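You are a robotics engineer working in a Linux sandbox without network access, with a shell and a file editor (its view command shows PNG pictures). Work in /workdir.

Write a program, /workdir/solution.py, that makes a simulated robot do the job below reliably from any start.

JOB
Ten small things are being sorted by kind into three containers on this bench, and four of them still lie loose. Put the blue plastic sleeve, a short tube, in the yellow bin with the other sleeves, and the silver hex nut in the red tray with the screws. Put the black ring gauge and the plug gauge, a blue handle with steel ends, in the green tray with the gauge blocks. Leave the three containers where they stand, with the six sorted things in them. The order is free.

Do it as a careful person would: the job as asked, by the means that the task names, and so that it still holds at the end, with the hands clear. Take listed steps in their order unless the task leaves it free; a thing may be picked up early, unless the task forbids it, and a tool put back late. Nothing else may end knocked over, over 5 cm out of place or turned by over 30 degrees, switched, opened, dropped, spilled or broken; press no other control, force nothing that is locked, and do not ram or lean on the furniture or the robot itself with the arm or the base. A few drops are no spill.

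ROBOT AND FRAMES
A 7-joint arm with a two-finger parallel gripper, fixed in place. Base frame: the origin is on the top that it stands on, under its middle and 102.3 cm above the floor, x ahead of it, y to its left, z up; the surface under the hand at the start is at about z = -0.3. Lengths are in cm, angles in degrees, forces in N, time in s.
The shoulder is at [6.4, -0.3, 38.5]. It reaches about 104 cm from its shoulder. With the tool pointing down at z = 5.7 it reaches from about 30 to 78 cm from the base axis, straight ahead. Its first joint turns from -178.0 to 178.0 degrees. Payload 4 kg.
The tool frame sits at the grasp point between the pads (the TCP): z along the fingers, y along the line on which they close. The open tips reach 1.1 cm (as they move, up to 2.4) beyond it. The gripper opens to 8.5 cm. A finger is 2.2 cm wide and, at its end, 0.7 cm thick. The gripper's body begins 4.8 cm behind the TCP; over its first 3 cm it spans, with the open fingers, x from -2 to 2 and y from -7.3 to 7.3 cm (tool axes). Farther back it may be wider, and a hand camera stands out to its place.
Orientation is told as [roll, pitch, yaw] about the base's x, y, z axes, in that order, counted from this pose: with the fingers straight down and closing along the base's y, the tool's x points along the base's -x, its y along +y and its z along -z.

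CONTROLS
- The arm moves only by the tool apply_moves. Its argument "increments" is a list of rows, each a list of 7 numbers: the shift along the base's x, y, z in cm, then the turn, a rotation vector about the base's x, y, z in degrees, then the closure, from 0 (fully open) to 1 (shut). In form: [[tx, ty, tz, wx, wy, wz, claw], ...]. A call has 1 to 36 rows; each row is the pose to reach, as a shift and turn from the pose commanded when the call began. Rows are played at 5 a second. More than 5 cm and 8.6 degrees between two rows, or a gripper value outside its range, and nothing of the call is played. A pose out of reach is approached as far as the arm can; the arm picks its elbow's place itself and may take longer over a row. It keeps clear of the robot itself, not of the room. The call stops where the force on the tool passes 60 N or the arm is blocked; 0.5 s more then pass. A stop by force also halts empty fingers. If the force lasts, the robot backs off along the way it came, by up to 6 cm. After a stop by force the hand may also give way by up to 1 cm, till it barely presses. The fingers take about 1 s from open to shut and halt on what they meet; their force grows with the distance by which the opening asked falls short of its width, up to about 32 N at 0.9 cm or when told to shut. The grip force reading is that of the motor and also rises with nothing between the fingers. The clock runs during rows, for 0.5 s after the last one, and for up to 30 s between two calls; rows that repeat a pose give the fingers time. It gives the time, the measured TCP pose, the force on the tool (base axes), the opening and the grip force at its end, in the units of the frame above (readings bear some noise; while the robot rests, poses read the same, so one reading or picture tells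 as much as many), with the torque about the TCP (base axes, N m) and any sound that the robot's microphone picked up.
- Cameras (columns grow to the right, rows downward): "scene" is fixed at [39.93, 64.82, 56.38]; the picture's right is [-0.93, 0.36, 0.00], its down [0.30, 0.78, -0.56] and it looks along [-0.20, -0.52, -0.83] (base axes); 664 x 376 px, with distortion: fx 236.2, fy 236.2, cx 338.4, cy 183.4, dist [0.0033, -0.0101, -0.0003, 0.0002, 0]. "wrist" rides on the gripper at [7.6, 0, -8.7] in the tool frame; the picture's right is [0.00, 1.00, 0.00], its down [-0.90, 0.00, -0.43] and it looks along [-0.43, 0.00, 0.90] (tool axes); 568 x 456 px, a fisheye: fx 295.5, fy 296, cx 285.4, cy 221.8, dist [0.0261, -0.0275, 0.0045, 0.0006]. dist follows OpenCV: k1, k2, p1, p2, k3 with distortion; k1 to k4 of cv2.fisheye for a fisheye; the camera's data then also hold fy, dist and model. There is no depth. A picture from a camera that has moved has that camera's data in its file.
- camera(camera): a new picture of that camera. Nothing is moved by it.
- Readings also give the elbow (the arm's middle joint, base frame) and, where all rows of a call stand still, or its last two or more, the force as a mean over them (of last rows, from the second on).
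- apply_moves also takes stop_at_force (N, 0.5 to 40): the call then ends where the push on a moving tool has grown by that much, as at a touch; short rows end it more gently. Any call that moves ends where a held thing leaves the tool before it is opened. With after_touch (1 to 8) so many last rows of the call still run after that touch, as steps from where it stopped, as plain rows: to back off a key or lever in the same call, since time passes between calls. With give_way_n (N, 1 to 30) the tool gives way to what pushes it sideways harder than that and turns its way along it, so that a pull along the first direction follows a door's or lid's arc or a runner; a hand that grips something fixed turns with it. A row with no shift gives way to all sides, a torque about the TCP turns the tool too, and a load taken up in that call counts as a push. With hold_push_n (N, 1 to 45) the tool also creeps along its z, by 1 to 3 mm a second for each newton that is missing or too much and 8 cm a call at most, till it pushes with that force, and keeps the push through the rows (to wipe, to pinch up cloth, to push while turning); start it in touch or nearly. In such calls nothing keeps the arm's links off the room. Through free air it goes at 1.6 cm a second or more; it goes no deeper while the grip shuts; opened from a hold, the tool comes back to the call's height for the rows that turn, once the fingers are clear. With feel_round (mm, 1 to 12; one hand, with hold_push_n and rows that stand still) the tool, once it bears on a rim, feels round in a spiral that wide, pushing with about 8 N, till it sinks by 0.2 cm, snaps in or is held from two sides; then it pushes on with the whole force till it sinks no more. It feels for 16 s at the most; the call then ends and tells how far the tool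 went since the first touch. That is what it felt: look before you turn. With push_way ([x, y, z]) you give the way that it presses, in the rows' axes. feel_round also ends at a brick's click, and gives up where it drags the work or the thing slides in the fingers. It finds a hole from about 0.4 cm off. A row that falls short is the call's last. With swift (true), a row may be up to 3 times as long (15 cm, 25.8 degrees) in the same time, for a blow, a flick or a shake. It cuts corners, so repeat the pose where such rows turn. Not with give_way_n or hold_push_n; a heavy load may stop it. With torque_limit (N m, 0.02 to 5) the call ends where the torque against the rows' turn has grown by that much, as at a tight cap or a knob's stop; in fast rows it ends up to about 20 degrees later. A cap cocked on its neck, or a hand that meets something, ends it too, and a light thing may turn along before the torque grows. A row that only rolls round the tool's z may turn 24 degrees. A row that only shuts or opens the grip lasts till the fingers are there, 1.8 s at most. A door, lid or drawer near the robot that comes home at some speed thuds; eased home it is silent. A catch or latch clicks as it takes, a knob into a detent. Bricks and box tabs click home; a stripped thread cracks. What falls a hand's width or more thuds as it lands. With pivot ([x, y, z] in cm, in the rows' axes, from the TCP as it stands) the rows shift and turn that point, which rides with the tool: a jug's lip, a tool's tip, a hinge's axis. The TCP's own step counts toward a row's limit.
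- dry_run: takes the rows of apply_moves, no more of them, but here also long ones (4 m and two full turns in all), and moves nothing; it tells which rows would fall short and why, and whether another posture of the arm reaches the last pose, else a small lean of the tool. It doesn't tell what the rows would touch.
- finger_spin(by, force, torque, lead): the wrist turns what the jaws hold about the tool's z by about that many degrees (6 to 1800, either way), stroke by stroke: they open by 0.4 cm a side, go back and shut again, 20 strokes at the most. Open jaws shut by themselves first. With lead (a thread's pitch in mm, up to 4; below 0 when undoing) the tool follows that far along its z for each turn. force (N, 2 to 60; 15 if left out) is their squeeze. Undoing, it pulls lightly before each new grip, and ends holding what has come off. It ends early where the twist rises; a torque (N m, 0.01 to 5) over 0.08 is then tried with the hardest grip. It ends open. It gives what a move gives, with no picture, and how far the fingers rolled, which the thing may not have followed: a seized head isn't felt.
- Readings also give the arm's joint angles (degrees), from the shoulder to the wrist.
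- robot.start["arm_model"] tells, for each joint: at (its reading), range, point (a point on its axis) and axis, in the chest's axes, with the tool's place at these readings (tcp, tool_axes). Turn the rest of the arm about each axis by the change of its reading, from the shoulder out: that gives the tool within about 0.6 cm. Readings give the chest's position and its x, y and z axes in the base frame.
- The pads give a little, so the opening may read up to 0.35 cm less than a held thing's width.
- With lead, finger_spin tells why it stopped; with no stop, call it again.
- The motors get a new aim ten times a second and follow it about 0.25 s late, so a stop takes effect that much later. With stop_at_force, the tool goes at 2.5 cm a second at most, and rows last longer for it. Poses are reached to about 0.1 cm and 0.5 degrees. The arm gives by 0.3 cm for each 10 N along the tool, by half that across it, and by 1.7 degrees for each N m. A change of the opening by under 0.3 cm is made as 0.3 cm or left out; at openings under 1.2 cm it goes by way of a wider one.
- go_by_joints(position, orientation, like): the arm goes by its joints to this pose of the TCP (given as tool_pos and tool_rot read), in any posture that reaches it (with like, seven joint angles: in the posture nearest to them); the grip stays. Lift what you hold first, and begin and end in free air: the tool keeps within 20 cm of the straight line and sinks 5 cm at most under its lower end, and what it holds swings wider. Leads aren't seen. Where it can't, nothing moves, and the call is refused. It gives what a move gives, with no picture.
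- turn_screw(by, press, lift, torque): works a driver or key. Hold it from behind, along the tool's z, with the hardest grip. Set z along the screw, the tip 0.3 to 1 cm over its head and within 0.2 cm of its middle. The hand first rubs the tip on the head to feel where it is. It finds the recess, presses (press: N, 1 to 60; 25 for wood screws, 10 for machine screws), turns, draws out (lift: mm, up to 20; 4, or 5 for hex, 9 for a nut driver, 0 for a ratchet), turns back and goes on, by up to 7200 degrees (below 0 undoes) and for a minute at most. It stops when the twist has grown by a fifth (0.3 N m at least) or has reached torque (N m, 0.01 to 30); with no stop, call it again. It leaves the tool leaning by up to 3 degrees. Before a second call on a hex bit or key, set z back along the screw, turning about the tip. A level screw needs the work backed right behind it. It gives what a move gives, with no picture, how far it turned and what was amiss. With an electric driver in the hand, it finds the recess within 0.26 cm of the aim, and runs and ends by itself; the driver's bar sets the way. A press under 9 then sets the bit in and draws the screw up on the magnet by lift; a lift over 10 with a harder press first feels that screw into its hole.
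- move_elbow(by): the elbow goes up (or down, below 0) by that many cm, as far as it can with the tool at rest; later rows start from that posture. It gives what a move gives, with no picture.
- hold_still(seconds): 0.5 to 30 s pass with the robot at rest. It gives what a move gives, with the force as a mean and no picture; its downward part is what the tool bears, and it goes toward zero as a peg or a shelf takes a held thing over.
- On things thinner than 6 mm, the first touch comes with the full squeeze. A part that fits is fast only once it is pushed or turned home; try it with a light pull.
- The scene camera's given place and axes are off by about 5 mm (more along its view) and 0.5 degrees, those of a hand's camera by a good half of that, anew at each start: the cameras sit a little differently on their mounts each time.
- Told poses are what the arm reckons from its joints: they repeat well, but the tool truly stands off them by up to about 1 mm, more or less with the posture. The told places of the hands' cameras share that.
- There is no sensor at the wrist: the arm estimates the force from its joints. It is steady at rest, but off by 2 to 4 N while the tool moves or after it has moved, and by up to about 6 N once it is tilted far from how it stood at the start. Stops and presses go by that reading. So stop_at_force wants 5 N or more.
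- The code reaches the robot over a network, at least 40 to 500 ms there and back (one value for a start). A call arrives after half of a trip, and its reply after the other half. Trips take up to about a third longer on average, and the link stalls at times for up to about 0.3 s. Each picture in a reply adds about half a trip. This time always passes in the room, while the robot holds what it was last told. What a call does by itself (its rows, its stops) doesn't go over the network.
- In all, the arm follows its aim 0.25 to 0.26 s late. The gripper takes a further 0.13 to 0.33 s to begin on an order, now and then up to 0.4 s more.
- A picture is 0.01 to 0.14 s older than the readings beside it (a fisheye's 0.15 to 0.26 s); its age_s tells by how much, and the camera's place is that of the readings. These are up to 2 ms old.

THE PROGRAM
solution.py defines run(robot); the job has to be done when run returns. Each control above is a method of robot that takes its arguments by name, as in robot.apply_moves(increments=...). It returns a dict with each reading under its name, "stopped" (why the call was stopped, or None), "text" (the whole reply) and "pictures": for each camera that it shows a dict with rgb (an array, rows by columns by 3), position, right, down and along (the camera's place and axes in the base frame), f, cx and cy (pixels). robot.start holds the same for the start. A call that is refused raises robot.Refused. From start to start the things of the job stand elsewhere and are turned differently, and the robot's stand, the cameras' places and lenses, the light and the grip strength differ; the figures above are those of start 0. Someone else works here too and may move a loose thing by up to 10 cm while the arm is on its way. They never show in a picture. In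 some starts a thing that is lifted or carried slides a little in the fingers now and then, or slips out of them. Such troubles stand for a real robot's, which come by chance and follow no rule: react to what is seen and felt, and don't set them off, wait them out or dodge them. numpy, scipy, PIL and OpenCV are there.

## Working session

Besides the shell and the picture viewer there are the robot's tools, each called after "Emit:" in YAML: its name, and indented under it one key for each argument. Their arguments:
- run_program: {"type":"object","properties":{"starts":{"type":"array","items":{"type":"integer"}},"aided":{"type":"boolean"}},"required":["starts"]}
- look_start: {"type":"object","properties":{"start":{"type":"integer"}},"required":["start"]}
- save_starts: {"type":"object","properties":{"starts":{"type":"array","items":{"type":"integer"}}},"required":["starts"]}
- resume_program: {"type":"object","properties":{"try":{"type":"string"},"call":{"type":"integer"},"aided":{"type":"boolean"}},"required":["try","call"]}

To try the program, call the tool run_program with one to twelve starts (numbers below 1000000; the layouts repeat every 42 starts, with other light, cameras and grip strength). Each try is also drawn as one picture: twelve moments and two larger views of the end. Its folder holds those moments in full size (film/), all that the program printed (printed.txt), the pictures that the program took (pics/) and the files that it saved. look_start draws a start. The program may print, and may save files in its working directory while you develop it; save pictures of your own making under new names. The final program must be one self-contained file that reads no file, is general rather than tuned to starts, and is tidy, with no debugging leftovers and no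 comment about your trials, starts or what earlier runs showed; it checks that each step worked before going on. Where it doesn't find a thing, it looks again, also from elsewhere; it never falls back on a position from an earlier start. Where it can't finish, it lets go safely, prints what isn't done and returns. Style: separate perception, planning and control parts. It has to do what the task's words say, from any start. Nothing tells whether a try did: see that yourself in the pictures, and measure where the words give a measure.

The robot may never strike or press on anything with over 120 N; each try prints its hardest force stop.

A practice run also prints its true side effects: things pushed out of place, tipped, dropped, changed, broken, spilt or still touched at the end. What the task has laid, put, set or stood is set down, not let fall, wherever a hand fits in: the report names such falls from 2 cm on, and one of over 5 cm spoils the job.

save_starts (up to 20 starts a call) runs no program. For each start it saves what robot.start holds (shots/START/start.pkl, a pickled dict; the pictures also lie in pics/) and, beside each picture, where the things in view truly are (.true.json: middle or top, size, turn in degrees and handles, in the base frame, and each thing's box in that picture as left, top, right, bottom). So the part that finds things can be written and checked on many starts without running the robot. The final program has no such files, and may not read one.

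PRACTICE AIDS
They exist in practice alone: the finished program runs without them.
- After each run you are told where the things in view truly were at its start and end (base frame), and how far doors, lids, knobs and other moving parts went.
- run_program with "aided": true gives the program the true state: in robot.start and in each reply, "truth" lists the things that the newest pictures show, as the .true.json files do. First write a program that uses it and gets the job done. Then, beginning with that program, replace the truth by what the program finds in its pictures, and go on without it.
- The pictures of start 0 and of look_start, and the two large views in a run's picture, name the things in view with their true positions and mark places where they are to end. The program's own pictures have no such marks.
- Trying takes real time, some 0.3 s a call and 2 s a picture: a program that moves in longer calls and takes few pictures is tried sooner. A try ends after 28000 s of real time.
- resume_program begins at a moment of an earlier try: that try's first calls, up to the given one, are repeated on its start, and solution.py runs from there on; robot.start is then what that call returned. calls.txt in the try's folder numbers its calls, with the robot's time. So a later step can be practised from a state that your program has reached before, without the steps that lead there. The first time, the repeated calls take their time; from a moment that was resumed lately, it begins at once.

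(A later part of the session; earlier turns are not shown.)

```bash
cd /workdir && cat dev/p2_planning.py
```

```text
# =============================================================================
# Planning
# =============================================================================

DOWN = np.diag([1.0, -1.0, -1.0])  # fingers down, the hand camera toward +x
SAFE_HEIGHT = 34.0  # a TCP this high clears all that stands on the bench


def tightness(clearance, wanted, least):
    """The cost of having less than the wanted clearance; endless below the least."""
    return np.where(clearance < least, np.inf, np.maximum(1 - clearance / wanted, 0) ** 2)


def cheapest(known_cost, further_cost, batch=150):
    """The index and cost of the best candidate; further_cost is asked only while it can matter."""
    order = np.argsort(known_cost)
    order = order[np.isfinite(known_cost[order])]
    best, best_cost = None, np.inf
    for first in range(0, len(order), batch):
        some = order[first:first + batch]
        if known_cost[some[0]] >= best_cost:
            break
        cost = known_cost[some] + further_cost(some)
        if cost.min() < best_cost:
            best, best_cost = some[cost.argmin()], cost.min()
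    return best, best_cost


class Kinematics:
    """The arm as shoulder, elbow and wrist, with the elbow at its highest."""

    NEAREST_WRIST = 25.0
    MOST_SPIN = 150 * DEG
    ELBOW_SWAY = 6.0  # how far the elbow is let drift from its highest place

    def __init__(self, start):
        model = start["arm_model"]
        points = np.array(model["point"])
        self.shoulder = np.array(start["chest position"]) + [*points[0, :2], points[1, 2]]
        self.upper_arm = np.linalg.norm(points[3] - points[1])
        self.forearm = np.linalg.norm(points[5] - points[3])
        self.hand = np.linalg.norm(np.array(model["tcp"]) - points[5])

    def bearing(self, positions):
        offset = positions - self.shoulder
        return np.arctan2(offset[..., 1], offset[..., 0])

    def wrist(self, positions, axes):
        return positions - self.hand * axes[..., 2]

    def elbow(self, wrist):
        span = np.linalg.norm(wrist - self.shoulder, axis=-1, keepdims=True)
        line = (wrist - self.shoulder) / span
        over = UP - line * line[..., 2:]
        over /= np.linalg.norm(over, axis=-1, keepdims=True) + 1e-9
        cos = (self.upper_arm ** 2 + span ** 2 - self.forearm ** 2) / (2 * self.upper_arm * span)
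        cos = np.clip(cos, -1, 1)
        return self.shoulder + self.upper_arm * (cos * line + np.sqrt(1 - cos ** 2) * over)

    def link_points(self, positions, axes):
        """Points along the outer upper arm and the forearm, with the elbow swayed to either side."""
        wrist = self.wrist(positions, axes)
        sway = turn("z", self.bearing(wrist))[:, :, 1] * self.ELBOW_SWAY
        points = []
        for elbow in self.elbow(wrist) + np.multiply.outer([-1, 1], sway):
            points += [self.shoulder + share * (elbow - self.shoulder) for share in np.linspace(0.55, 0.9, 4)]
            points += [elbow + share * (wrist - elbow) for share in np.linspace(0, 1, 8)]
        return np.stack(points, axis=1)

    def to_states(self, positions, axes):
        """Poses as position, lean (two angles) and spin, counted in the arm's own upright plane."""
        local = turn("z", -self.bearing(positions)) @ axes
        hinge = np.cross(-UP, local[..., 2])
        sine = np.linalg.norm(hinge, axis=-1, keepdims=True)
        lean = hinge / (sine + 1e-9) * np.arctan2(sine, -local[..., 2:, 2])
        spun = DOWN @ Rotation.from_rotvec(-lean).as_matrix() @ local
        spin = np.arctan2(spun[..., 1, :1], spun[..., 0, :1])
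        return np.concatenate([positions, lean[..., :2], spin], axis=-1)

    def to_poses(self, states):
        positions = states[..., :3]
        lean = Rotation.from_rotvec(states[..., 3:] * [1, 1, 0]).as_matrix()
        return Pose(positions, turn("z", self.bearing(positions)) @ lean @ DOWN @ turn("z", states[..., 5]))

    def spare_reach(self, positions, axes):
        """By how much the wrist stays within the outer and the inner limit of its reach."""
        offset = self.wrist(positions, axes) - self.shoulder
        outer = self.upper_arm + self.forearm - np.linalg.norm(offset, axis=-1)
        return outer, np.linalg.norm(offset[..., :2], axis=-1) - self.NEAREST_WRIST

    def wrist_angles(self, positions, axes):
        """How far the forearm rolls, the wrist bends, in all and downward, and the hand rolls."""
        wrist = self.wrist(positions, axes)
        forearm, hinge = (wrist - self.elbow(wrist)) / self.forearm, -turn("z", self.bearing(wrist))[..., 1]
        local = np.stack([np.cross(hinge, forearm), hinge, forearm], axis=-2) @ axes
        forearm_roll = np.arctan2(local[..., 1, 2], local[..., 0, 2])
        hand_roll = np.arctan2(local[..., 2, 1], -local[..., 2, 0]) + forearm_roll - wrap(forearm_roll, np.pi)
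        bend, droop = np.arccos(np.clip(local[..., 2, 2], -1, 1)), np.arctan2(-local[..., 0, 2], local[..., 2, 2])
        return wrap(forearm_roll, np.pi), bend, droop, np.abs(wrap(hand_roll))

    def strain(self, positions, axes):
        """The cost of poses near the arm's limits; endless beyond them."""
        outer, inner = self.spare_reach(positions, axes)
        forearm_roll, bend, droop, hand_roll = self.wrist_angles(positions, axes)
        spin = np.abs(self.to_states(positions, axes)[..., 5])
        cost = tightness(outer, 2.5, 0.2) + 0.5 * tightness(inner, 2.5, 0.3)
        cost += 0.6 * (np.maximum(spin, hand_roll) / self.MOST_SPIN) ** 3 + 0.15 * forearm_roll ** 2
        cost += 2 * tightness(np.pi - hand_roll, 40 * DEG, 0)
        cost += np.clip(1 - droop / (20 * DEG), 0, 1.3) ** 2  # passing a straight wrist makes the elbow swing
        return np.where((spin > self.MOST_SPIN) | (bend > 108 * DEG), np.inf, cost)


@dataclass
class Grasp:
    part: Part           # the part as it lies once the fingers have shut on it
    pose: Pose           # where the fingers shut
    way_out: np.ndarray  # the line on which the hand comes and goes
    width: float         # of the part between the pads
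    opening: float       # on the way in
    tip_height: float    # of the tips over what the part rests on
    firm: bool           # whether it is good for carrying, not just for sliding
    cost: float

    def pose_at(self, opening):
        """The grasp's pose, drawn back as far as wider fingers need to keep off the floor."""
        position, axes = self.pose
        sunk = self.part.foot[2] + self.tip_height - (position[2] - tip_drop(axes, opening))
        return self.raised(max(sunk, 0))

    def raised(self, height):
        return Pose(self.pose.position + self.way_out * height / self.way_out[2], self.pose.axes)

    def shifted(self, by):
        return replace(self, part=replace(self.part, foot=self.part.foot + by),
                       pose=Pose(self.pose.position + by, self.pose.axes))

    def load(self):
        """The held part as spheres in the tool frame."""
        spheres = self.part.spheres()
        spheres[:, :3] = (spheres[:, :3] - self.pose.position) @ self.pose.axes
        return spheres


# Many grasps of one part, a row for each.
GraspTable = namedtuple("GraspTable", "foot yaw position axes slant way_out width span tip_height by_flats firm cost")


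@dataclass
class Placement:
    part: Part      # the part as it will lie
    pose: Pose      # where the fingers open
    rise: float     # how far over that pose the way down begins
    opening: float  # on the way out
    cost: float

    def hover(self):
        return Pose(self.pose.position + UP * self.rise, self.pose.axes)


class Planner:
    """Chooses views, grasps, placements and paths among the things of a scene."""

    APPROACH = 5.0      # the height from which the hand comes down on a part
    LIFT = 3.0          # the height to which it first takes the part up
    LINK_RADIUS = 6.0
    LAST_GAP = 0.4      # the play around a part before the fingers grip it
    RELEASE_GAP = 1.1   # the play with which they leave it

    def __init__(self, kinematics, scene, camera_mount):
        self.kinematics = kinematics
        self.scene = scene
        self.camera_mount = camera_mount

    def gaps(self, positions, axes, opening, ignore=None, load=None):
        """The gaps that the hand, its load and the arm leave: a row for each obstacle, a column for each pose."""
        solids = STAND + self.scene.solids(ignore)
        body = body_spheres(opening)
        spheres = np.vstack([body, finger_spheres(opening)] + ([] if load is None else [load]))
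        points = place_points(spheres, positions, axes)
        gaps = [(distances - spheres[:, 3]).min(axis=1) for distances in distances_to_each(solids, points)]
        tall, links = [solid for solid in solids if solid.top > 6], self.kinematics.link_points(positions, axes)
        gaps += [distances.min(axis=1) - self.LINK_RADIUS for distances in distances_to_each(tall, links)]
        # The bench's height is better known than any outline, so a gap to it counts double.
        over_bench = (points[:, :len(body), 2] - body[:, 3]).min(axis=1) - self.scene.bench_z
        return np.array(gaps + [2 * over_bench])

    def clearance(self, positions, axes, opening, ignore=None, load=None):
        return self.gaps(positions, axes, opening, ignore, load).min(axis=0)

    # ---- views ----

    def view(self, target, distance, lowest, unlike=(), best_slant=0.0):
        """A pose from which the hand camera looks down on a point, away from earlier camera places."""
        slant, side, spin, aim, farther = combinations(
            np.arange(0, 61, 10) * DEG, np.arange(0, 360, 45) * DEG, np.arange(-90, 91, 30) * DEG,
            np.array([-5, 5, 15, 25]) * DEG, [0, 4, 8, 14, 22])
        ray = (turn("z", side) @ turn("y", -slant) @ turn("z", -side)) @ DOWN @ turn("z", spin)
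        axes = turn("z", self.kinematics.bearing(target)) @ ray @ turn("y", aim)
        sight = ray[:, :, 2] @ turn("z", self.kinematics.bearing(target)).T
        cameras = target - sight * (distance + farther)[:, None]
        positions = cameras - axes @ self.camera_mount
        cost = (self.kinematics.strain(positions, axes) + ((slant - best_slant) / (30 * DEG)) ** 2 + farther / 12
                + 0.3 * np.abs(spin) + np.abs(aim - 12 * DEG))
        for camera in unlike:
            cost += 4 * tightness(np.linalg.norm(cameras - camera, axis=1), 0.4 * distance, 0)
        cost[positions[:, 2] < lowest] = np.inf
        screens = STAND + self.scene.clutter + [wall for box in self.scene.containers.values() for wall in box.walls()]

        def further_cost(some):
            blocked = sight_blocked(cameras[some, None], np.tile(target + 2 * AROUND, (len(some), 1, 1)), screens, 1.0)
            gap = self.clearance(positions[some], axes[some], FULL_OPENING)
            return 2 * blocked.sum(axis=1) + 4 * tightness(gap, 5.0, 2.5)

        best, _ = cheapest(cost, further_cost)
        return None if best is None else Pose(positions[best], axes[best])

    def survey_target(self, hand, looks):
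        """The next point to look at from high up and the best slant for it; no point once all is seen."""
        scene = self.scene
        work = [thing.foot for thing in (*scene.containers.values(), *scene.parts.values())]
        wanted = [(container.foot, 0.0) for container in scene.containers.values()]
        wanted += [(seen.part.foot, 0.0) for seen in scene.best_sightings.values() if seen.pixel_size > 0.175]
        for solid in scene.clutter:
            middle = np.array([solid.x, solid.y, 8.0])
            if any(np.linalg.norm(middle - place) < 25 for place in work):
                wanted.append((middle, 35 * DEG))
        wanted = [one for one in wanted if all(np.linalg.norm(one[0] - aim) > 5 for aim, _ in looks)]
        if wanted:
            return min(wanted, key=lambda one: np.linalg.norm(one[0] - hand))
        return self.search_spot(None, looks) if len(work) < len(CONTAINERS) + len(PARTS) else None, 0.0

    def search_spot(self, last_place, looks):
        """The likeliest patch of the bench that earlier looks (aim, picture or None) haven't shown."""
        grid = level_grid(UP * (self.scene.bench_z + 1), WORK_RADIUS, WORK_RADIUS, 3.0)
        spots = grid.reshape(-1, 3)
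        beyond = np.maximum(self.scene.beyond_known_bench(spots), 0)
        chance = np.exp(-beyond / 8 - (0 if last_place is None else np.linalg.norm(spots - last_place, axis=1) / 20))
        chance *= (beyond < 35) & (distance_to_solids(STAND + self.scene.solids(), spots) > 1.5)
        chance *= np.abs(self.kinematics.bearing(spots)) < 140 * DEG
        for aim, picture in looks:
            some = np.flatnonzero(chance)
            done = np.linalg.norm(spots[some] - aim, axis=1) < 9
            if picture:
                done |= self.scene.in_plain_view(picture, spots[some]) & (picture.pixel_size(spots[some]) < Scene.SHARP)
            chance[some[done]] *= 0.01
        patches = ndimage.gaussian_filter(chance.reshape(grid.shape[:2]), 3).ravel() * chance
        return spots[patches.argmax()]

    # ---- grasps ----

    @staticmethod
    def grasp_options(part):
        """Columns of heading, pitch, roll, twist, shift and rise.

        The hand pitches about the line on which it closes and rolls about the level line across
        that. A lying part may be met at a twist, which the shutting fingers take out, and at a
        shift from its middle. One that leans on a rim may be taken higher up, to clear the rim.
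        """
        pitches = np.arange(-80, 81, 10 if part.perch else 5)
        if not part.lying:
            angles, shifts = (np.arange(0, 360, 10), pitches, [-10, 0, 10], [0]), [0]
        elif part.name == "plug gauge":
            angles = ([0, 180], pitches, np.arange(-30, 31, 10), np.arange(-35, 36, 7))
            shifts = [-2.4, -1.0, 0, 1.0, 2.4]
        else:
            angles, shifts = ([0, 90, 180, 270], pitches, [-20, -10, 0, 10, 20], [-20, -10, 0, 10, 20]), [0]
        *angles, shift, rise = combinations(*angles, shifts, [-0.4, 0.3, 0.8] if part.perch else [0])
        return (*(angle * DEG for angle in angles), shift, rise)

    def grasp_table(self, part):
        """All the ways to grasp a part, with what they cost before obstacles are counted."""
        heading, pitch, roll, twist, shift, rise = self.grasp_options(part)
        rolled = turn("z", part.yaw + heading + twist) @ turn("x", roll)
        axes = rolled @ turn("y", pitch) @ DOWN
        way_out = (rolled @ turn("y", pitch * np.abs(pitch) / (100 * DEG)))[:, :, 2]
        width, span = self.width_and_span(part, heading, pitch, twist)
        by_flats = (part.name == "plug gauge") & (roll != 0)  # the tips barely reach these, so they go in snugly
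        tip_height = np.where(by_flats, 0.1, max(0.2, part.height - 3.0)) + rise
        drop = np.maximum(tip_drop(axes, width), tip_drop(axes, width + self.LAST_GAP))
        spots = part.middle + np.outer(shift, turn("z", part.yaw)[:, 0])
< truncated lines 281-325 >
... widened by the play that best suits the room on the way in; the first is liked best."""
        options = []
        for play in plays:
            opening = min(grasp.opening + play, FULL_OPENING)
            way = np.linspace(grasp.pose_at(opening).position, grasp.raised(self.APPROACH).position, 6)
            gap = self.clearance(way, np.array([grasp.pose.axes] * len(way)), opening, grasp.part.name).min()
            cost = grasp.cost + 6 * tightness(gap, 2.0, 0.1) + 0.9 * (plays[0] - play) ** 2
            options.append(replace(grasp, opening=opening, cost=cost))
            if gap > 2.0 or gap < -1.0:
                break
        return min(options, key=lambda option: option.cost)

    @staticmethod
    def width_and_span(part, heading, pitch, twist):
        """The part's width between the pads, and the opening that just passes over it."""
        by_ends = part.lying & (np.abs(np.sin(heading)) > 0.5)
        width = np.where(by_ends, part.kind.length, part.kind.diameter)
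        covered = 2.2 + 2.6 * np.abs(np.sin(pitch))
        return width, width / np.cos(twist) + covered * np.abs(np.tan(twist))

    @staticmethod
    def centre_pads(part, spots, rolled, axes, heights):
        """TCP positions at given heights that centre the pads' overlap with the part on its spots."""
        positions = spots + rolled[:, :, 2] * ((heights - spots[:, 2]) / rolled[:, 2, 2])[:, None]
        tip = tip_reach(part.kind.diameter)
        pad = np.column_stack(combinations(np.linspace(-1, 1, 7) * PAD_HALF_WIDTH, [0],
                                           np.linspace(tip - PAD_LENGTH, tip, 12)))
        points = place_points(pad, positions, axes)
        overlap = points[..., 2] < part.foot[2] + part.height
        along = np.einsum("npk,nk->np", points - spots[:, None], rolled[:, :, 0])
        middle = (along * overlap).sum(axis=1) / np.maximum(overlap.sum(axis=1), 1)
        return positions - rolled[:, :, 0] * middle[:, None]

    def next_part(self, names):
        """The first of the named parts, unless one that lies close by it is easier to take."""
        parts = self.scene.parts
        if names[0] not in parts:
            return names[0]
        place = parts[names[0]].foot
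        close = [name for name in names if name in parts and np.linalg.norm(parts[name].foot - place) < 11]
        return min(close, key=lambda name: next((grasp.cost for grasp in self.grasps(parts[name])), np.inf))

    # ---- placements ----

    @staticmethod
    def ways_to_rest(grasp):
        """Yields a grasp as it is and, for a part that has fallen over, turned to stand it up; with costs."""
        part, (position, axes) = grasp.part, grasp.pose
        fallen = part.lying and part.name != "plug gauge"
        yield grasp, 3.0 * fallen
        if fallen and grasp.width == part.kind.diameter:
            for sense in (-1, 1):
                tumble = Rotation.from_rotvec(turn("z", part.yaw)[:, 1] * sense * np.pi / 2).as_matrix()
                upright = replace(part, lying=False)
                pose = Pose(upright.middle + tumble @ (position - part.middle), tumble @ axes)
                sunk = part.foot[2] + 0.1 + tip_drop(pose.axes, grasp.width) - pose.position[2]
                if pose.axes[2, 2] < -0.5 and sunk < 0.9:
                    yield replace(grasp, part=upright, pose=Pose(pose.position + UP * max(sunk, 0), pose.axes)), 0.0

    def placement(self, grasp, container):
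        """The best way to set a grasped part down on a free patch of a container's floor, or None."""
        kind, part = container.kind, grasp.part
        x, y, swing = combinations(np.arange(-10, 11), np.arange(-6, 7), np.arange(0, 360, 10) * DEG)
        feet = container.to_base(np.column_stack([x, y, np.full(len(x), kind.floor)]))
        positions, axes = self.carried_to(grasp, feet, swing)
        load = grasp.load()
        points = place_points(load, positions, axes)
        to_walls = (container.depth_inside(points) - load[:, 3]).min(axis=1)
        others = container.contents + self.scene.part_solids(part.name)
        to_others = (distance_to_solids(others, points) - load[:, 3]).min(axis=1)
        cost = (self.kinematics.strain(positions, axes) + 4 * tightness(to_walls, 2.0, 0.4)
                + 5 * tightness(to_others, 2.5, 0.3))
        cost += 0.3 * (12 - np.hypot(x, y)) if self.scene.more_to_come(part) else 0.02 * np.hypot(x, y)
        opening = min(grasp.width + self.RELEASE_GAP, FULL_OPENING)
        rise = kind.height - kind.floor + 2.0
        shifts = np.outer(np.linspace(0, 1, 4) ** 1.5 * rise, UP)
        best, total = cheapest(cost, lambda some: 6 * tightness(np.minimum.reduce(
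            [self.clearance(positions[some] + shift, axes[some], opening, part.name) for shift in shifts]), 2.0, 0.1))
        if best is None:
            return None
        return Placement(replace(part, foot=feet[best], yaw=part.yaw + swing[best]),
                         Pose(positions[best], axes[best]), rise, opening, total)

    @staticmethod
    def carried_to(grasp, feet, swing):
        """The hand's poses with its part on other spots, swung about the upright."""
        swung = turn("z", swing)
        return Pose(feet + swung @ (grasp.pose.position - grasp.part.foot), swung @ grasp.pose.axes)

    def transfer(self, part, container, failed=()):
        """The grasp and the placement that are best together, or None."""
        best, best_cost = None, np.inf
        for grasp in itertools.islice(self.grasps(part, failed), 24):
            if grasp.cost + 0.5 > best_cost:
                break
            for resting, extra in self.ways_to_rest(grasp):
                placement = self.placement(resting, container) if grasp.cost + extra < best_cost else None
                if placement and grasp.cost + extra + placement.cost < best_cost:
                    best, best_cost = (grasp, placement), grasp.cost + extra + placement.cost
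        return best

    def relocation(self, part, failed=()):
        """A grasp and a placement that slide an awkward part to where it is easier to take, or None."""
        distance, way, swing = combinations([0, 2, 4, 6, 9, 12], np.arange(0, 360, 20) * DEG,
                                            np.arange(-60, 61, 15) * DEG)
        moves = turn("z", way)[:, :, 0] * distance[:, None]
        ease = self.awkwardness(part, part.foot + moves, swing)
        gain = self.awkwardness(part, part.foot[None], np.zeros(1))[0] - ease
        ease += distance / 30 + np.abs(swing) / 4
        ease[(gain < 0.3) | (self.scene.beyond_known_bench(part.foot + moves) > 2)] = np.inf
        best, best_cost = None, np.inf
        for grasp in itertools.islice(self.grasps(part, failed, firm_only=False), 8):
            load = grasp.load()
            least = min(self.clearance(*self.carried_to(grasp, part.foot[None], np.zeros(1)),
                                       grasp.width, part.name, load)[0] - 0.1, 0.5)

            def sweep_cost(some):
                on_the_way = [self.carried_to(grasp, part.foot + share * moves[some], share * swing[some])
                              for share in np.linspace(0.125, 1, 8)]
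                return np.maximum.reduce([
                    self.kinematics.strain(*poses)
                    + 3 * tightness(self.clearance(*poses, grasp.width, part.name, load), 1.5, least)
                    for poses in on_the_way])

            index, cost = cheapest(ease, sweep_cost, batch=60)
            if grasp.cost + cost < best_cost:
                foot, best_cost = part.foot + moves[index], grasp.cost + cost
                best = grasp, Placement(replace(part, foot=foot, yaw=grasp.part.yaw + swing[index]),
                                        self.carried_to(grasp, foot, swing[index]), self.LIFT,
                                        grasp.width + self.LAST_GAP, cost)
        return best

    def awkwardness(self, part, feet, swing):
        """How hard a part would be to take on other spots, for lack of reach or of room."""
        offset = (feet - self.kinematics.shoulder)[:, :2]
        distance = np.linalg.norm(offset, axis=1)
        crosswise = np.abs(np.sin(part.yaw + swing - self.kinematics.bearing(feet))) * part.lying
        handy = self.kinematics.upper_arm + self.kinematics.forearm + (0 if part.name == "sleeve" else 10)
        room = distance_to_solids(STAND + self.scene.solids(part.name), feet[:, None] + np.outer([1, 6, 12], UP))
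        return (np.maximum(distance + 12 * crosswise - handy, 0) / 3 + np.maximum(22 - distance, 0) / 5
                + 3 * tightness(room - part.radius, np.array([4, 8, 9]), -np.inf).sum(axis=1))

    def bare_spot(self, earlier):
        """A pose for touching the bench with shut fingers, well away from all things and earlier spots."""
        spots = level_grid(UP * self.scene.bench_z, WORK_RADIUS, WORK_RADIUS, 2.0).reshape(-1, 3)
        spots = spots[self.scene.beyond_known_bench(spots) < -3]
        room = distance_to_solids(STAND + self.scene.blocks(), spots)
        for spot in earlier:
            room = np.minimum(room, np.linalg.norm((spots - spot)[:, :2], axis=1) / 2)
        positions, axes = self.kinematics.to_poses(np.column_stack([spots + UP * tip_reach(0), np.zeros_like(spots)]))
        best, _ = cheapest(self.kinematics.strain(positions, axes) + 3 * tightness(room, 7.0, 2.5),
                           lambda some: tightness(self.clearance(positions[some], axes[some], 0), 5.0, 1.0))
        return None if best is None else Pose(positions[best], axes[best])

    # ---- paths ----

    def way_back(self, pose, opening):
        """A pose a little up or back from another, whichever leaves more room."""
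        positions = pose.position + np.linspace(UP, -pose.axes[:, 2], 4) * 4.0
        axes = np.repeat(pose.axes[None], len(positions), axis=0)
        room = np.minimum(self.clearance(positions, axes, opening), 2.0)
        spare = np.minimum(*self.kinematics.spare_reach(positions, axes))
        return Pose(positions[(room + np.minimum(spare, 0)).argmax()], pose.axes)

    def outstretched_pose(self):
        """A pose high over the containers with the hand nearly in line with the forearm."""
        bearing = self.kinematics.bearing(np.mean([solid[:2] + (0,) for solid in self.scene.solids()], axis=0))
        position = self.kinematics.shoulder + turn("z", bearing) @ [76.0, 0.0, 8.0]
        return self.kinematics.to_poses(np.array([*position, 0.0, -55 * DEG, 0.0]))

    def path(self, start, goal, opening, held=None):
        """Poses in small steps that lead clear of everything, or None."""
        first, last = self.kinematics.to_states(*start), self.kinematics.to_states(*goal)
        ignore, load = (held.part.name, held.load()) if held else (None, None)
        routes = list(self.routes(first, last))

        def gaps_at(positions, axes):
            gaps = self.gaps(positions, axes, opening, ignore, load)
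            if not held:
                return gaps
            over_bench = place_points(load, positions, axes)[..., 2] - load[:, 3] - self.scene.bench_z
            return np.vstack([gaps, over_bench.min(axis=1)])

        end_gaps = gaps_at(*self.kinematics.to_poses(np.array([first, last])))
        # Where the robot seems to stand deep in an obstacle already, the model is too coarse to rule routes out.
        binding = end_gaps[:, 0] > -2.0

        def hazard(corners):
            positions, axes = self.kinematics.to_poses(self.in_steps(corners))
            spare = np.minimum(*self.kinematics.spare_reach(positions, axes))
            if spare.min() < min(0.1, spare[0] - 0.01):
                return np.inf
            # Near its ends, a route need not keep farther from an obstacle than the ends do.
            from_ends = np.linalg.norm(positions[:, None] - positions[[0, -1]], axis=2)
            wanted = np.minimum((end_gaps[:, None] + 0.15 * from_ends).min(axis=2), 2.0 if held else 3.0)
            gaps = gaps_at(positions, axes)
            if np.any((gaps < np.minimum(wanted - 0.3, 0.4))[binding]):
                return np.inf
            lacking = np.maximum(wanted - gaps, 0).max(axis=1)
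            return 80 * lacking @ lacking + (self.exposure(positions, held.part) if held else 0)

        effort = np.array([self.effort(corners, held) for corners in routes])
        best, _ = cheapest(effort, lambda some: np.array([hazard(routes[index]) for index in some]), batch=1)
        return None if best is None else self.kinematics.to_poses(self.in_steps(routes[best]))

    def straight_path(self, start, goal):
        ends = np.array([self.kinematics.to_states(*start), self.kinematics.to_states(*goal)])
        return self.kinematics.to_poses(self.in_steps(ends))

    @staticmethod
    def routes(first, last):
        """Yields the corner states of routes: straight, or up, across and down, also by a detour."""
        def at(state, height):
            return np.array([*state[:2], height, *state[3:]])

        yield np.array([first, last])
        across = np.cross(UP, last[:3] - first[:3])
        across /= np.linalg.norm(across) + 1e-9
        lowest = max(first[2], last[2])
        heights = lowest + np.array([0, 1.5, 4, 8, 14, 22, 33])
        for height in heights[heights < max(lowest, SAFE_HEIGHT) + 12]:
            yield np.array([first, at(first, height), at(last, height), last])
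            for aside, share, turned in itertools.product((0, -7, 7, -15, 15, -25, 25), (0.2, 0.45, 0.65, 0.8),
                                                          (0, 0.5, 1)):
                via = first + np.repeat([share, turned], 3) * (last - first)
                via[:3] += aside * across
                for rise_from in (at(first, height), at(via, first[2])):
                    yield np.array([first, rise_from, at(via, height), at(last, height), last])

    @staticmethod
    def step_counts(corners):
        legs = np.diff(corners, axis=0)
        return np.maximum(np.linalg.norm(legs[:, :3], axis=1) / 1.4, np.linalg.norm(legs[:, 3:], axis=1) / (3.5 * DEG))

    def in_steps(self, corners):
        legs = [np.linspace(a, b, int(np.ceil(count)) + 1)[1:]
                for a, b, count in zip(corners, corners[1:], self.step_counts(corners))]
        return np.vstack([corners[0], *legs])

    def effort(self, corners, held):
        """A route's length; with a part in hand, weighted by how far the part could fall."""
        heights = (corners[1:, 2] + corners[:-1, 2]) / 2 - corners[:, 2].min()
        return self.step_counts(corners) @ (1 + heights * (0.4 if held else 0))

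    def exposure(self, positions, part):
        """The cost of carrying a part over the wrong containers or past the bench's edge."""
        cost = 3.0 * np.sum(self.scene.beyond_known_bench(positions) > 2)
        for container in self.scene.containers.values():
            if container.name != part.kind.home:
                cost += 0.5 * container.kind.height * np.sum(container.depth_inside(positions) > -2)
        return cost
```

```bash
cd /workdir && sed -n 279,327p dev/p2_planning.py; cat dev/p3_control.py; cat dev/dbg.py; cat dev/sh.sh dev/sheet.py dev/ed.py
```

```text
        drop = np.maximum(tip_drop(axes, width), tip_drop(axes, width + self.LAST_GAP))
        spots = part.middle + np.outer(shift, turn("z", part.yaw)[:, 0])
        positions = self.centre_pads(part, spots, rolled, axes, part.foot[2] + tip_height + drop)
        feet = spots - shift[:, None] * turn("z", part.yaw + twist)[:, :, 0] - UP * part.height / 2
        firm = (np.maximum(np.abs(roll), np.abs(twist)) < 25 * DEG) & (np.abs(shift) + np.abs(roll) / (20 * DEG) < 1.6)

        cost = (self.kinematics.strain(positions, axes) + (pitch / (45 * DEG)) ** 2 + (twist / (18 * DEG)) ** 2
                + np.abs(roll) / ((20 if part.lying else 6) * DEG) + np.abs(shift) / 2 + 3 * np.maximum(rise, 0))
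        if part.kind.sides and not part.lying:
            cost += 0.5 * (wrap(heading, 60 * DEG) / (30 * DEG)) ** 2
        if part.perch and not part.lying:
            cost += 4 * np.cos(part.yaw + heading - part.rim) ** 2  # only along the rim do its sides stay upright
        cost[span >= FULL_OPENING - 0.9] = np.inf
        DBG['cols'] = np.column_stack([heading / DEG, pitch / DEG, roll / DEG, twist / DEG, shift])  #DBG
        return GraspTable(feet, part.yaw + twist, positions, axes, np.column_stack([pitch, roll]), way_out,
                          width, span, tip_height, by_flats, firm, cost)

    def grasps(self, part, failed=(), firm_only=True):
        """Yields the best grasp of a part for each slant of the hand, cheapest first."""
        table = self.grasp_table(part)
        cols = DBG['cols']  #DBG
        cost = table.cost + sum(angle_between(table.axes, earlier.pose.axes) < 20 * DEG for earlier in failed)
        usable = np.isfinite(cost) & (table.firm | (not firm_only))
        # They queue by the room around the shut fingers; the way in is worked out for those that come first.
        queue, slants = [], set()
        for width in np.unique(table.width[usable]):
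            rows = np.flatnonzero(usable & (table.width == width))
            gaps = self.clearance(table.position[rows], table.axes[rows], width + self.LAST_GAP, part.name)
            queue += [(total, row, None) for total, row in zip(cost[rows] + 6 * tightness(gaps, 2.0, 0.1), rows)]
        heapq.heapify(queue)
        while queue and np.isfinite(queue[0][0]):
            total, row, grasp = heapq.heappop(queue)
            one = GraspTable(*(column[row] for column in table))
            if (*one.slant, one.width) in slants:
                continue
            if grasp:
                slants.add((*one.slant, one.width))
                DBG['g', round(total, 6)] = np.round([*cols[row], grasp.opening, total], 1).tolist()  #DBG
                yield replace(grasp, cost=total)
                continue
            grasp = Grasp(replace(part, foot=one.foot, yaw=one.yaw), Pose(one.position, one.axes), one.way_out,
                          one.width, one.span, one.tip_height, one.firm, cost[row])
            grasp = self.with_play(grasp, (1.3, 1.0) if one.by_flats else (2.4, 1.7, 1.1, 0.8))
            heapq.heappush(queue, (max(total, grasp.cost), row, grasp))

    def with_play(self, grasp, plays):
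        """A grasp widened by the play that best suits the room on the way in; the first is liked best."""
        options = []
        for play in plays:


# =============================================================================
# Control
# =============================================================================

ZERO_AXES = np.diag([-1.0, 1.0, -1.0])  # the tool's axes at roll, pitch and yaw 0


class StepFailed(Exception):
    """A step didn't do what it should; the message says how."""


class Arm:
    """Moves the robot and keeps its latest readings."""

    MOST_ROWS = 36
    TOUCH_FORCE = 7.0
    SQUEEZE = 1.4  # how far under a part's width the fingers are asked to shut

    def __init__(self, robot, kinematics):
        self.robot = robot
        self.kinematics = kinematics
        self.reading = robot.start
        self.opening = FULL_OPENING  # as last asked

    @property
    def pose(self):
        turned = Rotation.from_euler("xyz", self.reading["tool_rot"], degrees=True).as_matrix()
        return Pose(np.array(self.reading["tool_pos"], float), turned @ ZERO_AXES)

    @property
    def width(self):
        return self.reading["width"]

    @property
    def holds_something(self):
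        return self.width > self.opening + 0.4 and self.reading["finger_force"] > 5

    @property
    def wrist_flipped(self):
        return abs(self.reading["joint angles"][4]) > 110 and self.reading["joint angles"][5] < 0

    def spheres(self):
        """The arm and the hand as they stand, as rows of x, y, z and radius."""
        position, axes = self.pose
        hand = hand_spheres(self.width)
        hand[:, :3] = position + hand[:, :3] @ axes.T
        joints = np.array([self.kinematics.shoulder, self.reading["elbow"], self.kinematics.wrist(position, axes)])
        links = np.linspace(joints[:-1], joints[1:], 10).reshape(-1, 3)
        return np.vstack([hand, np.column_stack([links, np.full(len(links), Planner.LINK_RADIUS)])])

    def command(self, control, **arguments):
        try:
            self.reading = control(**arguments)
        except self.robot.Refused as refusal:
            raise StepFailed(f"a move was refused: {refusal}") from refusal

    def play(self, steps, **options):
        """Runs (pose, opening) steps, one a row. Returns why they were stopped, or None."""
        for first in range(0, len(steps), self.MOST_ROWS):
            origin = self.pose
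            rows = []
            for pose, self.opening in steps[first:first + self.MOST_ROWS]:
                turned = Rotation.from_matrix(pose.axes @ origin.axes.T).as_rotvec(degrees=True)
                closure = np.clip(1 - self.opening / FULL_OPENING, 0, 1)
                rows.append([float(value) for value in (*(pose.position - origin.position), *turned, closure)])
            self.command(self.robot.apply_moves, increments=rows, **options)
            dbg_move(self, rows, steps[first:first + self.MOST_ROWS], options)  #DBG
            if self.reading["stopped"]:
                return self.reading["stopped"]
        return None

    def follow(self, path, stride):
        """Runs along finely spaced poses, a stride a row, and more slowly at corners and ends."""
        for positions, axes in self.stretches(path):
            moves = np.diff(positions, axis=0)
            slow = [0, len(moves)] + [k + 1 for k in range(len(moves) - 1)
                                      if np.linalg.norm(moves[k + 1] - moves[k]) > 0.6]
            steps, last = [], 0
            for k in range(1, len(positions)):
                ahead = min(k + 1, len(moves))
                if (min(abs(k - corner) for corner in slow) <= 1
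                        or np.linalg.norm(positions[ahead] - positions[last]) > stride
                        or angle_between(axes[ahead], axes[last]) > 8 * DEG):
                    steps.append((Pose(positions[k], axes[k]), self.opening))
                    last = k
            stopped = self.play(steps)
            if stopped:
                raise StepFailed(f"the move was stopped: {stopped}")
            position, reached = self.pose
            if np.linalg.norm(position - positions[-1]) > 1.0 or angle_between(reached, axes[-1]) > 5 * DEG:
                raise StepFailed("the arm fell short of its aim")
            self.raise_elbow()

    def stretches(self, path):
        """Cuts a path wherever, low over the bench, the hand has turned enough to make the elbow drift."""
        positions, axes = path
        turns = np.linalg.norm(np.diff(self.kinematics.to_states(positions, axes)[:, [3, 5]], axis=0), axis=1)
        drift = np.cumsum(turns * (self.kinematics.wrist(positions, axes)[1:, 2] < SAFE_HEIGHT + 8))
        cuts = [0, *(np.flatnonzero(np.diff(drift // (30 * DEG))[:-3]) + 1), len(turns)]
        return [Pose(positions[first:last + 1], axes[first:last + 1]) for first, last in zip(cuts, cuts[1:])]

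    def slide(self, goal, stride, guarded=False):
        """A short straight move; a guarded one ends at a touch. Returns why it stopped, or None."""
        start = self.pose.position
        count = max(int(np.ceil(np.linalg.norm(goal.position - start) / stride)), 1)
        steps = [(Pose(position, goal.axes), self.opening)
                 for position in np.linspace(start, goal.position, count + 1)[1:]]
        return self.play(steps, **({"stop_at_force": self.TOUCH_FORCE} if guarded else {}))

    def shift(self, by, stride, guarded=False):
        return self.slide(Pose(self.pose.position + by, self.pose.axes), stride, guarded)

    def set_opening(self, opening):
        if abs(opening - self.opening) > 0.05:
            self.play([(self.pose, opening)] * 2)

    def grip(self, grasp):
        """Shuts the fingers in stages, with the hand following so that their tips keep their height."""
        steps, pose = [], grasp.pose_at(grasp.opening)
        for opening in np.linspace(grasp.opening, grasp.width + Planner.LAST_GAP, 4)[1:]:
            following = grasp.pose_at(opening)
            if np.linalg.norm(following.position - pose.position) > 0.03:
                steps += [(pose, opening), (following, opening), (following, opening)]
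                pose = following
        self.play(steps + [(pose, grasp.width - self.SQUEEZE)] * 3)

    def raise_elbow(self):
        """Brings a drifted elbow back up to where the planner takes it to be."""
        highest = self.kinematics.elbow(self.kinematics.wrist(*self.pose))
        if np.linalg.norm(highest - self.reading["elbow"]) > self.kinematics.ELBOW_SWAY + 1:
            before = self.reading["elbow"]  #DBG
            self.command(self.robot.move_elbow, by=float(highest[2] - self.reading["elbow"][2] + 5))
            log('   elbow', highest.round(1), before, self.reading['elbow'], self.reading['t'], self.reading['joint angles'], self.reading['tool_pos'])  #DBG

    def unwind(self):
        """Rolls the hand on the spot till its last joint is about in the middle of its range."""
        position, axes = self.pose
        rolls = np.linspace(0, self.reading["joint angles"][6] * DEG, 13)[1:]
        stopped = self.play([(Pose(position, axes @ turn("z", roll)), self.opening) for roll in rolls])
        if stopped:
            raise StepFailed(f"the move was stopped: {stopped}")
        self.raise_elbow()

    def unflip_wrist(self):
        """Takes the plain posture again; the hand has to be in free air, nearly in line with the forearm."""
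        like = list(self.reading["joint angles"])
        like[4:] = 0.0, -like[5], 0.0
        self.command(self.robot.go_by_joints, position=list(self.reading["tool_pos"]),
                     orientation=list(self.reading["tool_rot"]), like=like)
        log('   unflip', self.reading['joint angles'])  #DBG


class Cameras:
    """Takes pictures, with the hand camera's place corrected."""

    def __init__(self, robot, arm):
        self.robot, self.arm = robot, arm
        first = Picture(robot.start["pictures"]["wrist"], arm.spheres())
        self.error = hand_camera_error(first, arm.pose, arm.width)
        self.mount = (first.position - arm.pose.position) @ arm.pose.axes + self.error

    def take(self, camera):
        reply = self.robot.camera(camera=camera)
        dbg_picture(self.arm, camera, reply)  #DBG
        data = dict(reply["pictures"][camera])
        if camera == "wrist":
            data["position"] = data["position"] + self.arm.pose.axes @ self.error
        return Picture(data, self.arm.spheres())


DBG = {'LOG': [], 'T': {}, 'tag': 'first'}
def log(*a):
    with open('dbg.txt', 'a') as f: print(*a, file=f)
def dbg_move(arm, rows, steps, options):
    r = arm.reading
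    extra = [l for l in r['text'].split('\n') if l.split(':')[0] not in ('t','mean force','tool_pos','tool_rot','ft_force','torque','width','finger_force','joint angles','elbow','chest position','chest axes',"joints allow a turn about the tool's z of")]
    log('   mv t=%.1f n=%d' % (r['t'], len(rows)), r['tool_pos'], 'err', np.round(arm.pose.position - steps[-1][0].position, 2), 'F', r['ft_force'], 'w %.2f/%.2f ff %.0f' % (r['width'], arm.opening, r['finger_force']), np.round(r['joint angles']).astype(int).tolist(), 'G' if options else '', extra or '')
def dbg_picture(arm, cam, r):
    import json
    DBG['LOG'].append(dict(tag=DBG['tag'], cam=cam, truth=r.get('truth') or [], width=arm.width, pos=arm.reading['tool_pos'], rot=arm.reading['tool_rot'], elbow=arm.reading['elbow']))
    json.dump(DBG['LOG'], open('log.json', 'w')); log('   PIC', len(DBG['LOG']) - 1, cam)
def dbg_part(part):
    T = [t for t in DBG['LOG'][-1]['truth'] if t['name'].endswith(part.name)]
    if T:
        t = min(T, key=lambda t: np.linalg.norm(t['centre'] - part.middle)); c = t['centre'] - (part.name == 'plug gauge') * .5 * turn('z', t['yaw'] * DEG)[:, 0]
        log('ERR', part.name, (part.middle - c).round(2), round(wrap(part.yaw / DEG - t['yaw'], 180 if part.lying else 60)) * bool(part.kind.sides or part.lying), part.lying, t['tilt'], 'perch', round(part.perch, 1))
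def dbg_scene(sc):
    L = lambda q: '(%.1f %.1f y%.0f %.1fx%.1f)' % (q.x, q.y, wrap(q.yaw, np.pi) / DEG, 2 * q.half_x, 2 * q.half_y)
    T = {t['name']: t for l in DBG['LOG'] for t in l['truth'] if 'centre' in t}
    log('SCENE z', round(sc.bench_z, 2), 'bottles', *map(L, sc.bottles), 'tall', *map(L, sc.tall_things), 'true', [(t['centre'], t['yaw'], t['foot_top_z'][0]) for n, t in T.items() if n == 'spray bottle'])
    for n, c in sc.containers.items(): log('SCENE', n, c.foot.round(1), round(c.yaw / DEG), *map(L, c.load))
def dbg_end():
    import time, resource
    log('END t', DBG['job'].arm.reading['t'], 'cpu', round(time.process_time()), 'pics', len(DBG['LOG']), 'MB', resource.getrusage(0).ru_maxrss // 1024)


DBG['drop'] = []  # DROPLIST
def dbg_drop(job, grasp, placement, container):
    name = grasp.part.name
    if name not in DBG['drop']: return
    DBG['drop'].remove(name)
    pos, ax = job.planner.path(job.arm.pose, placement.hover(), job.arm.width, grasp)
    mid = place_points(((grasp.part.middle - grasp.pose.position) @ grasp.pose.axes)[None], pos, ax)[:, 0]
    want = np.random.default_rng().uniform(-1, 1) * {'plug gauge': 3, 'ring gauge': 2, 'hex nut': 1, 'sleeve': 1.5}[name] - .3
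    k = max(int(np.argmax(container.depth_inside(mid) > want - .7)), 1)
    job.arm.follow(Pose(pos[:k + 1], ax[:k + 1]), 3.0)
    log('FAILED TESTDROP', name, container.depth_inside(mid[k]).round(1))
    job.arm.set_opening(min(grasp.width + 2, 8.5))
    raise StepFailed('test drop')


# usage: sh sh.sh RUN FROM TO
grep -v -E "match|saw|  box" ../runs/$1/dbg.txt | sed -n "/$2/,/$3/p" | sed -E 's/err \[[^]]*\] //; s/the commanded pose is now the measured one//; s/the force on the tool changed by as much as was asked/touch/' | cut -c1-170
import sys,glob,json,cv2,numpy as np,os
d=sys.argv[1]; fs=sorted(glob.glob(f'/workdir/runs/{d}/pics/*_wrist.png'))[1:]
if len(sys.argv)>2: fs=[f for f in fs if int(sys.argv[2])<=int(os.path.basename(f)[:3])<=int(sys.argv[3])]
ims=[]; nc=5 if len(fs)>9 else 3; W,H=(384,308) if nc==5 else (568,456)
for f in fs:
    a=cv2.resize(cv2.imread(f),(W,H),interpolation=cv2.INTER_AREA); cv2.putText(a,os.path.basename(f)[:3],(5,20),0,.7,(255,255,255),2); ims.append(a)
while len(ims)%nc: ims.append(ims[0]*0)
cv2.imwrite('/workdir/dev/m1.png',np.vstack([np.hstack(ims[i:i+nc]) for i in range(0,len(ims),nc)]))
def sub(f,a,b,n=1):
    s=open(f).read(); assert s.count(a)>=1,(f,a); assert n==0 or s.count(a)==n,(f,a,s.count(a)); open(f,'w').write(s.replace(a,b))
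P0,P1,P2,P3,P4='p0_common.py','p1_perception.py','p2_planning.py','p3_control.py','p4_job.py'
```

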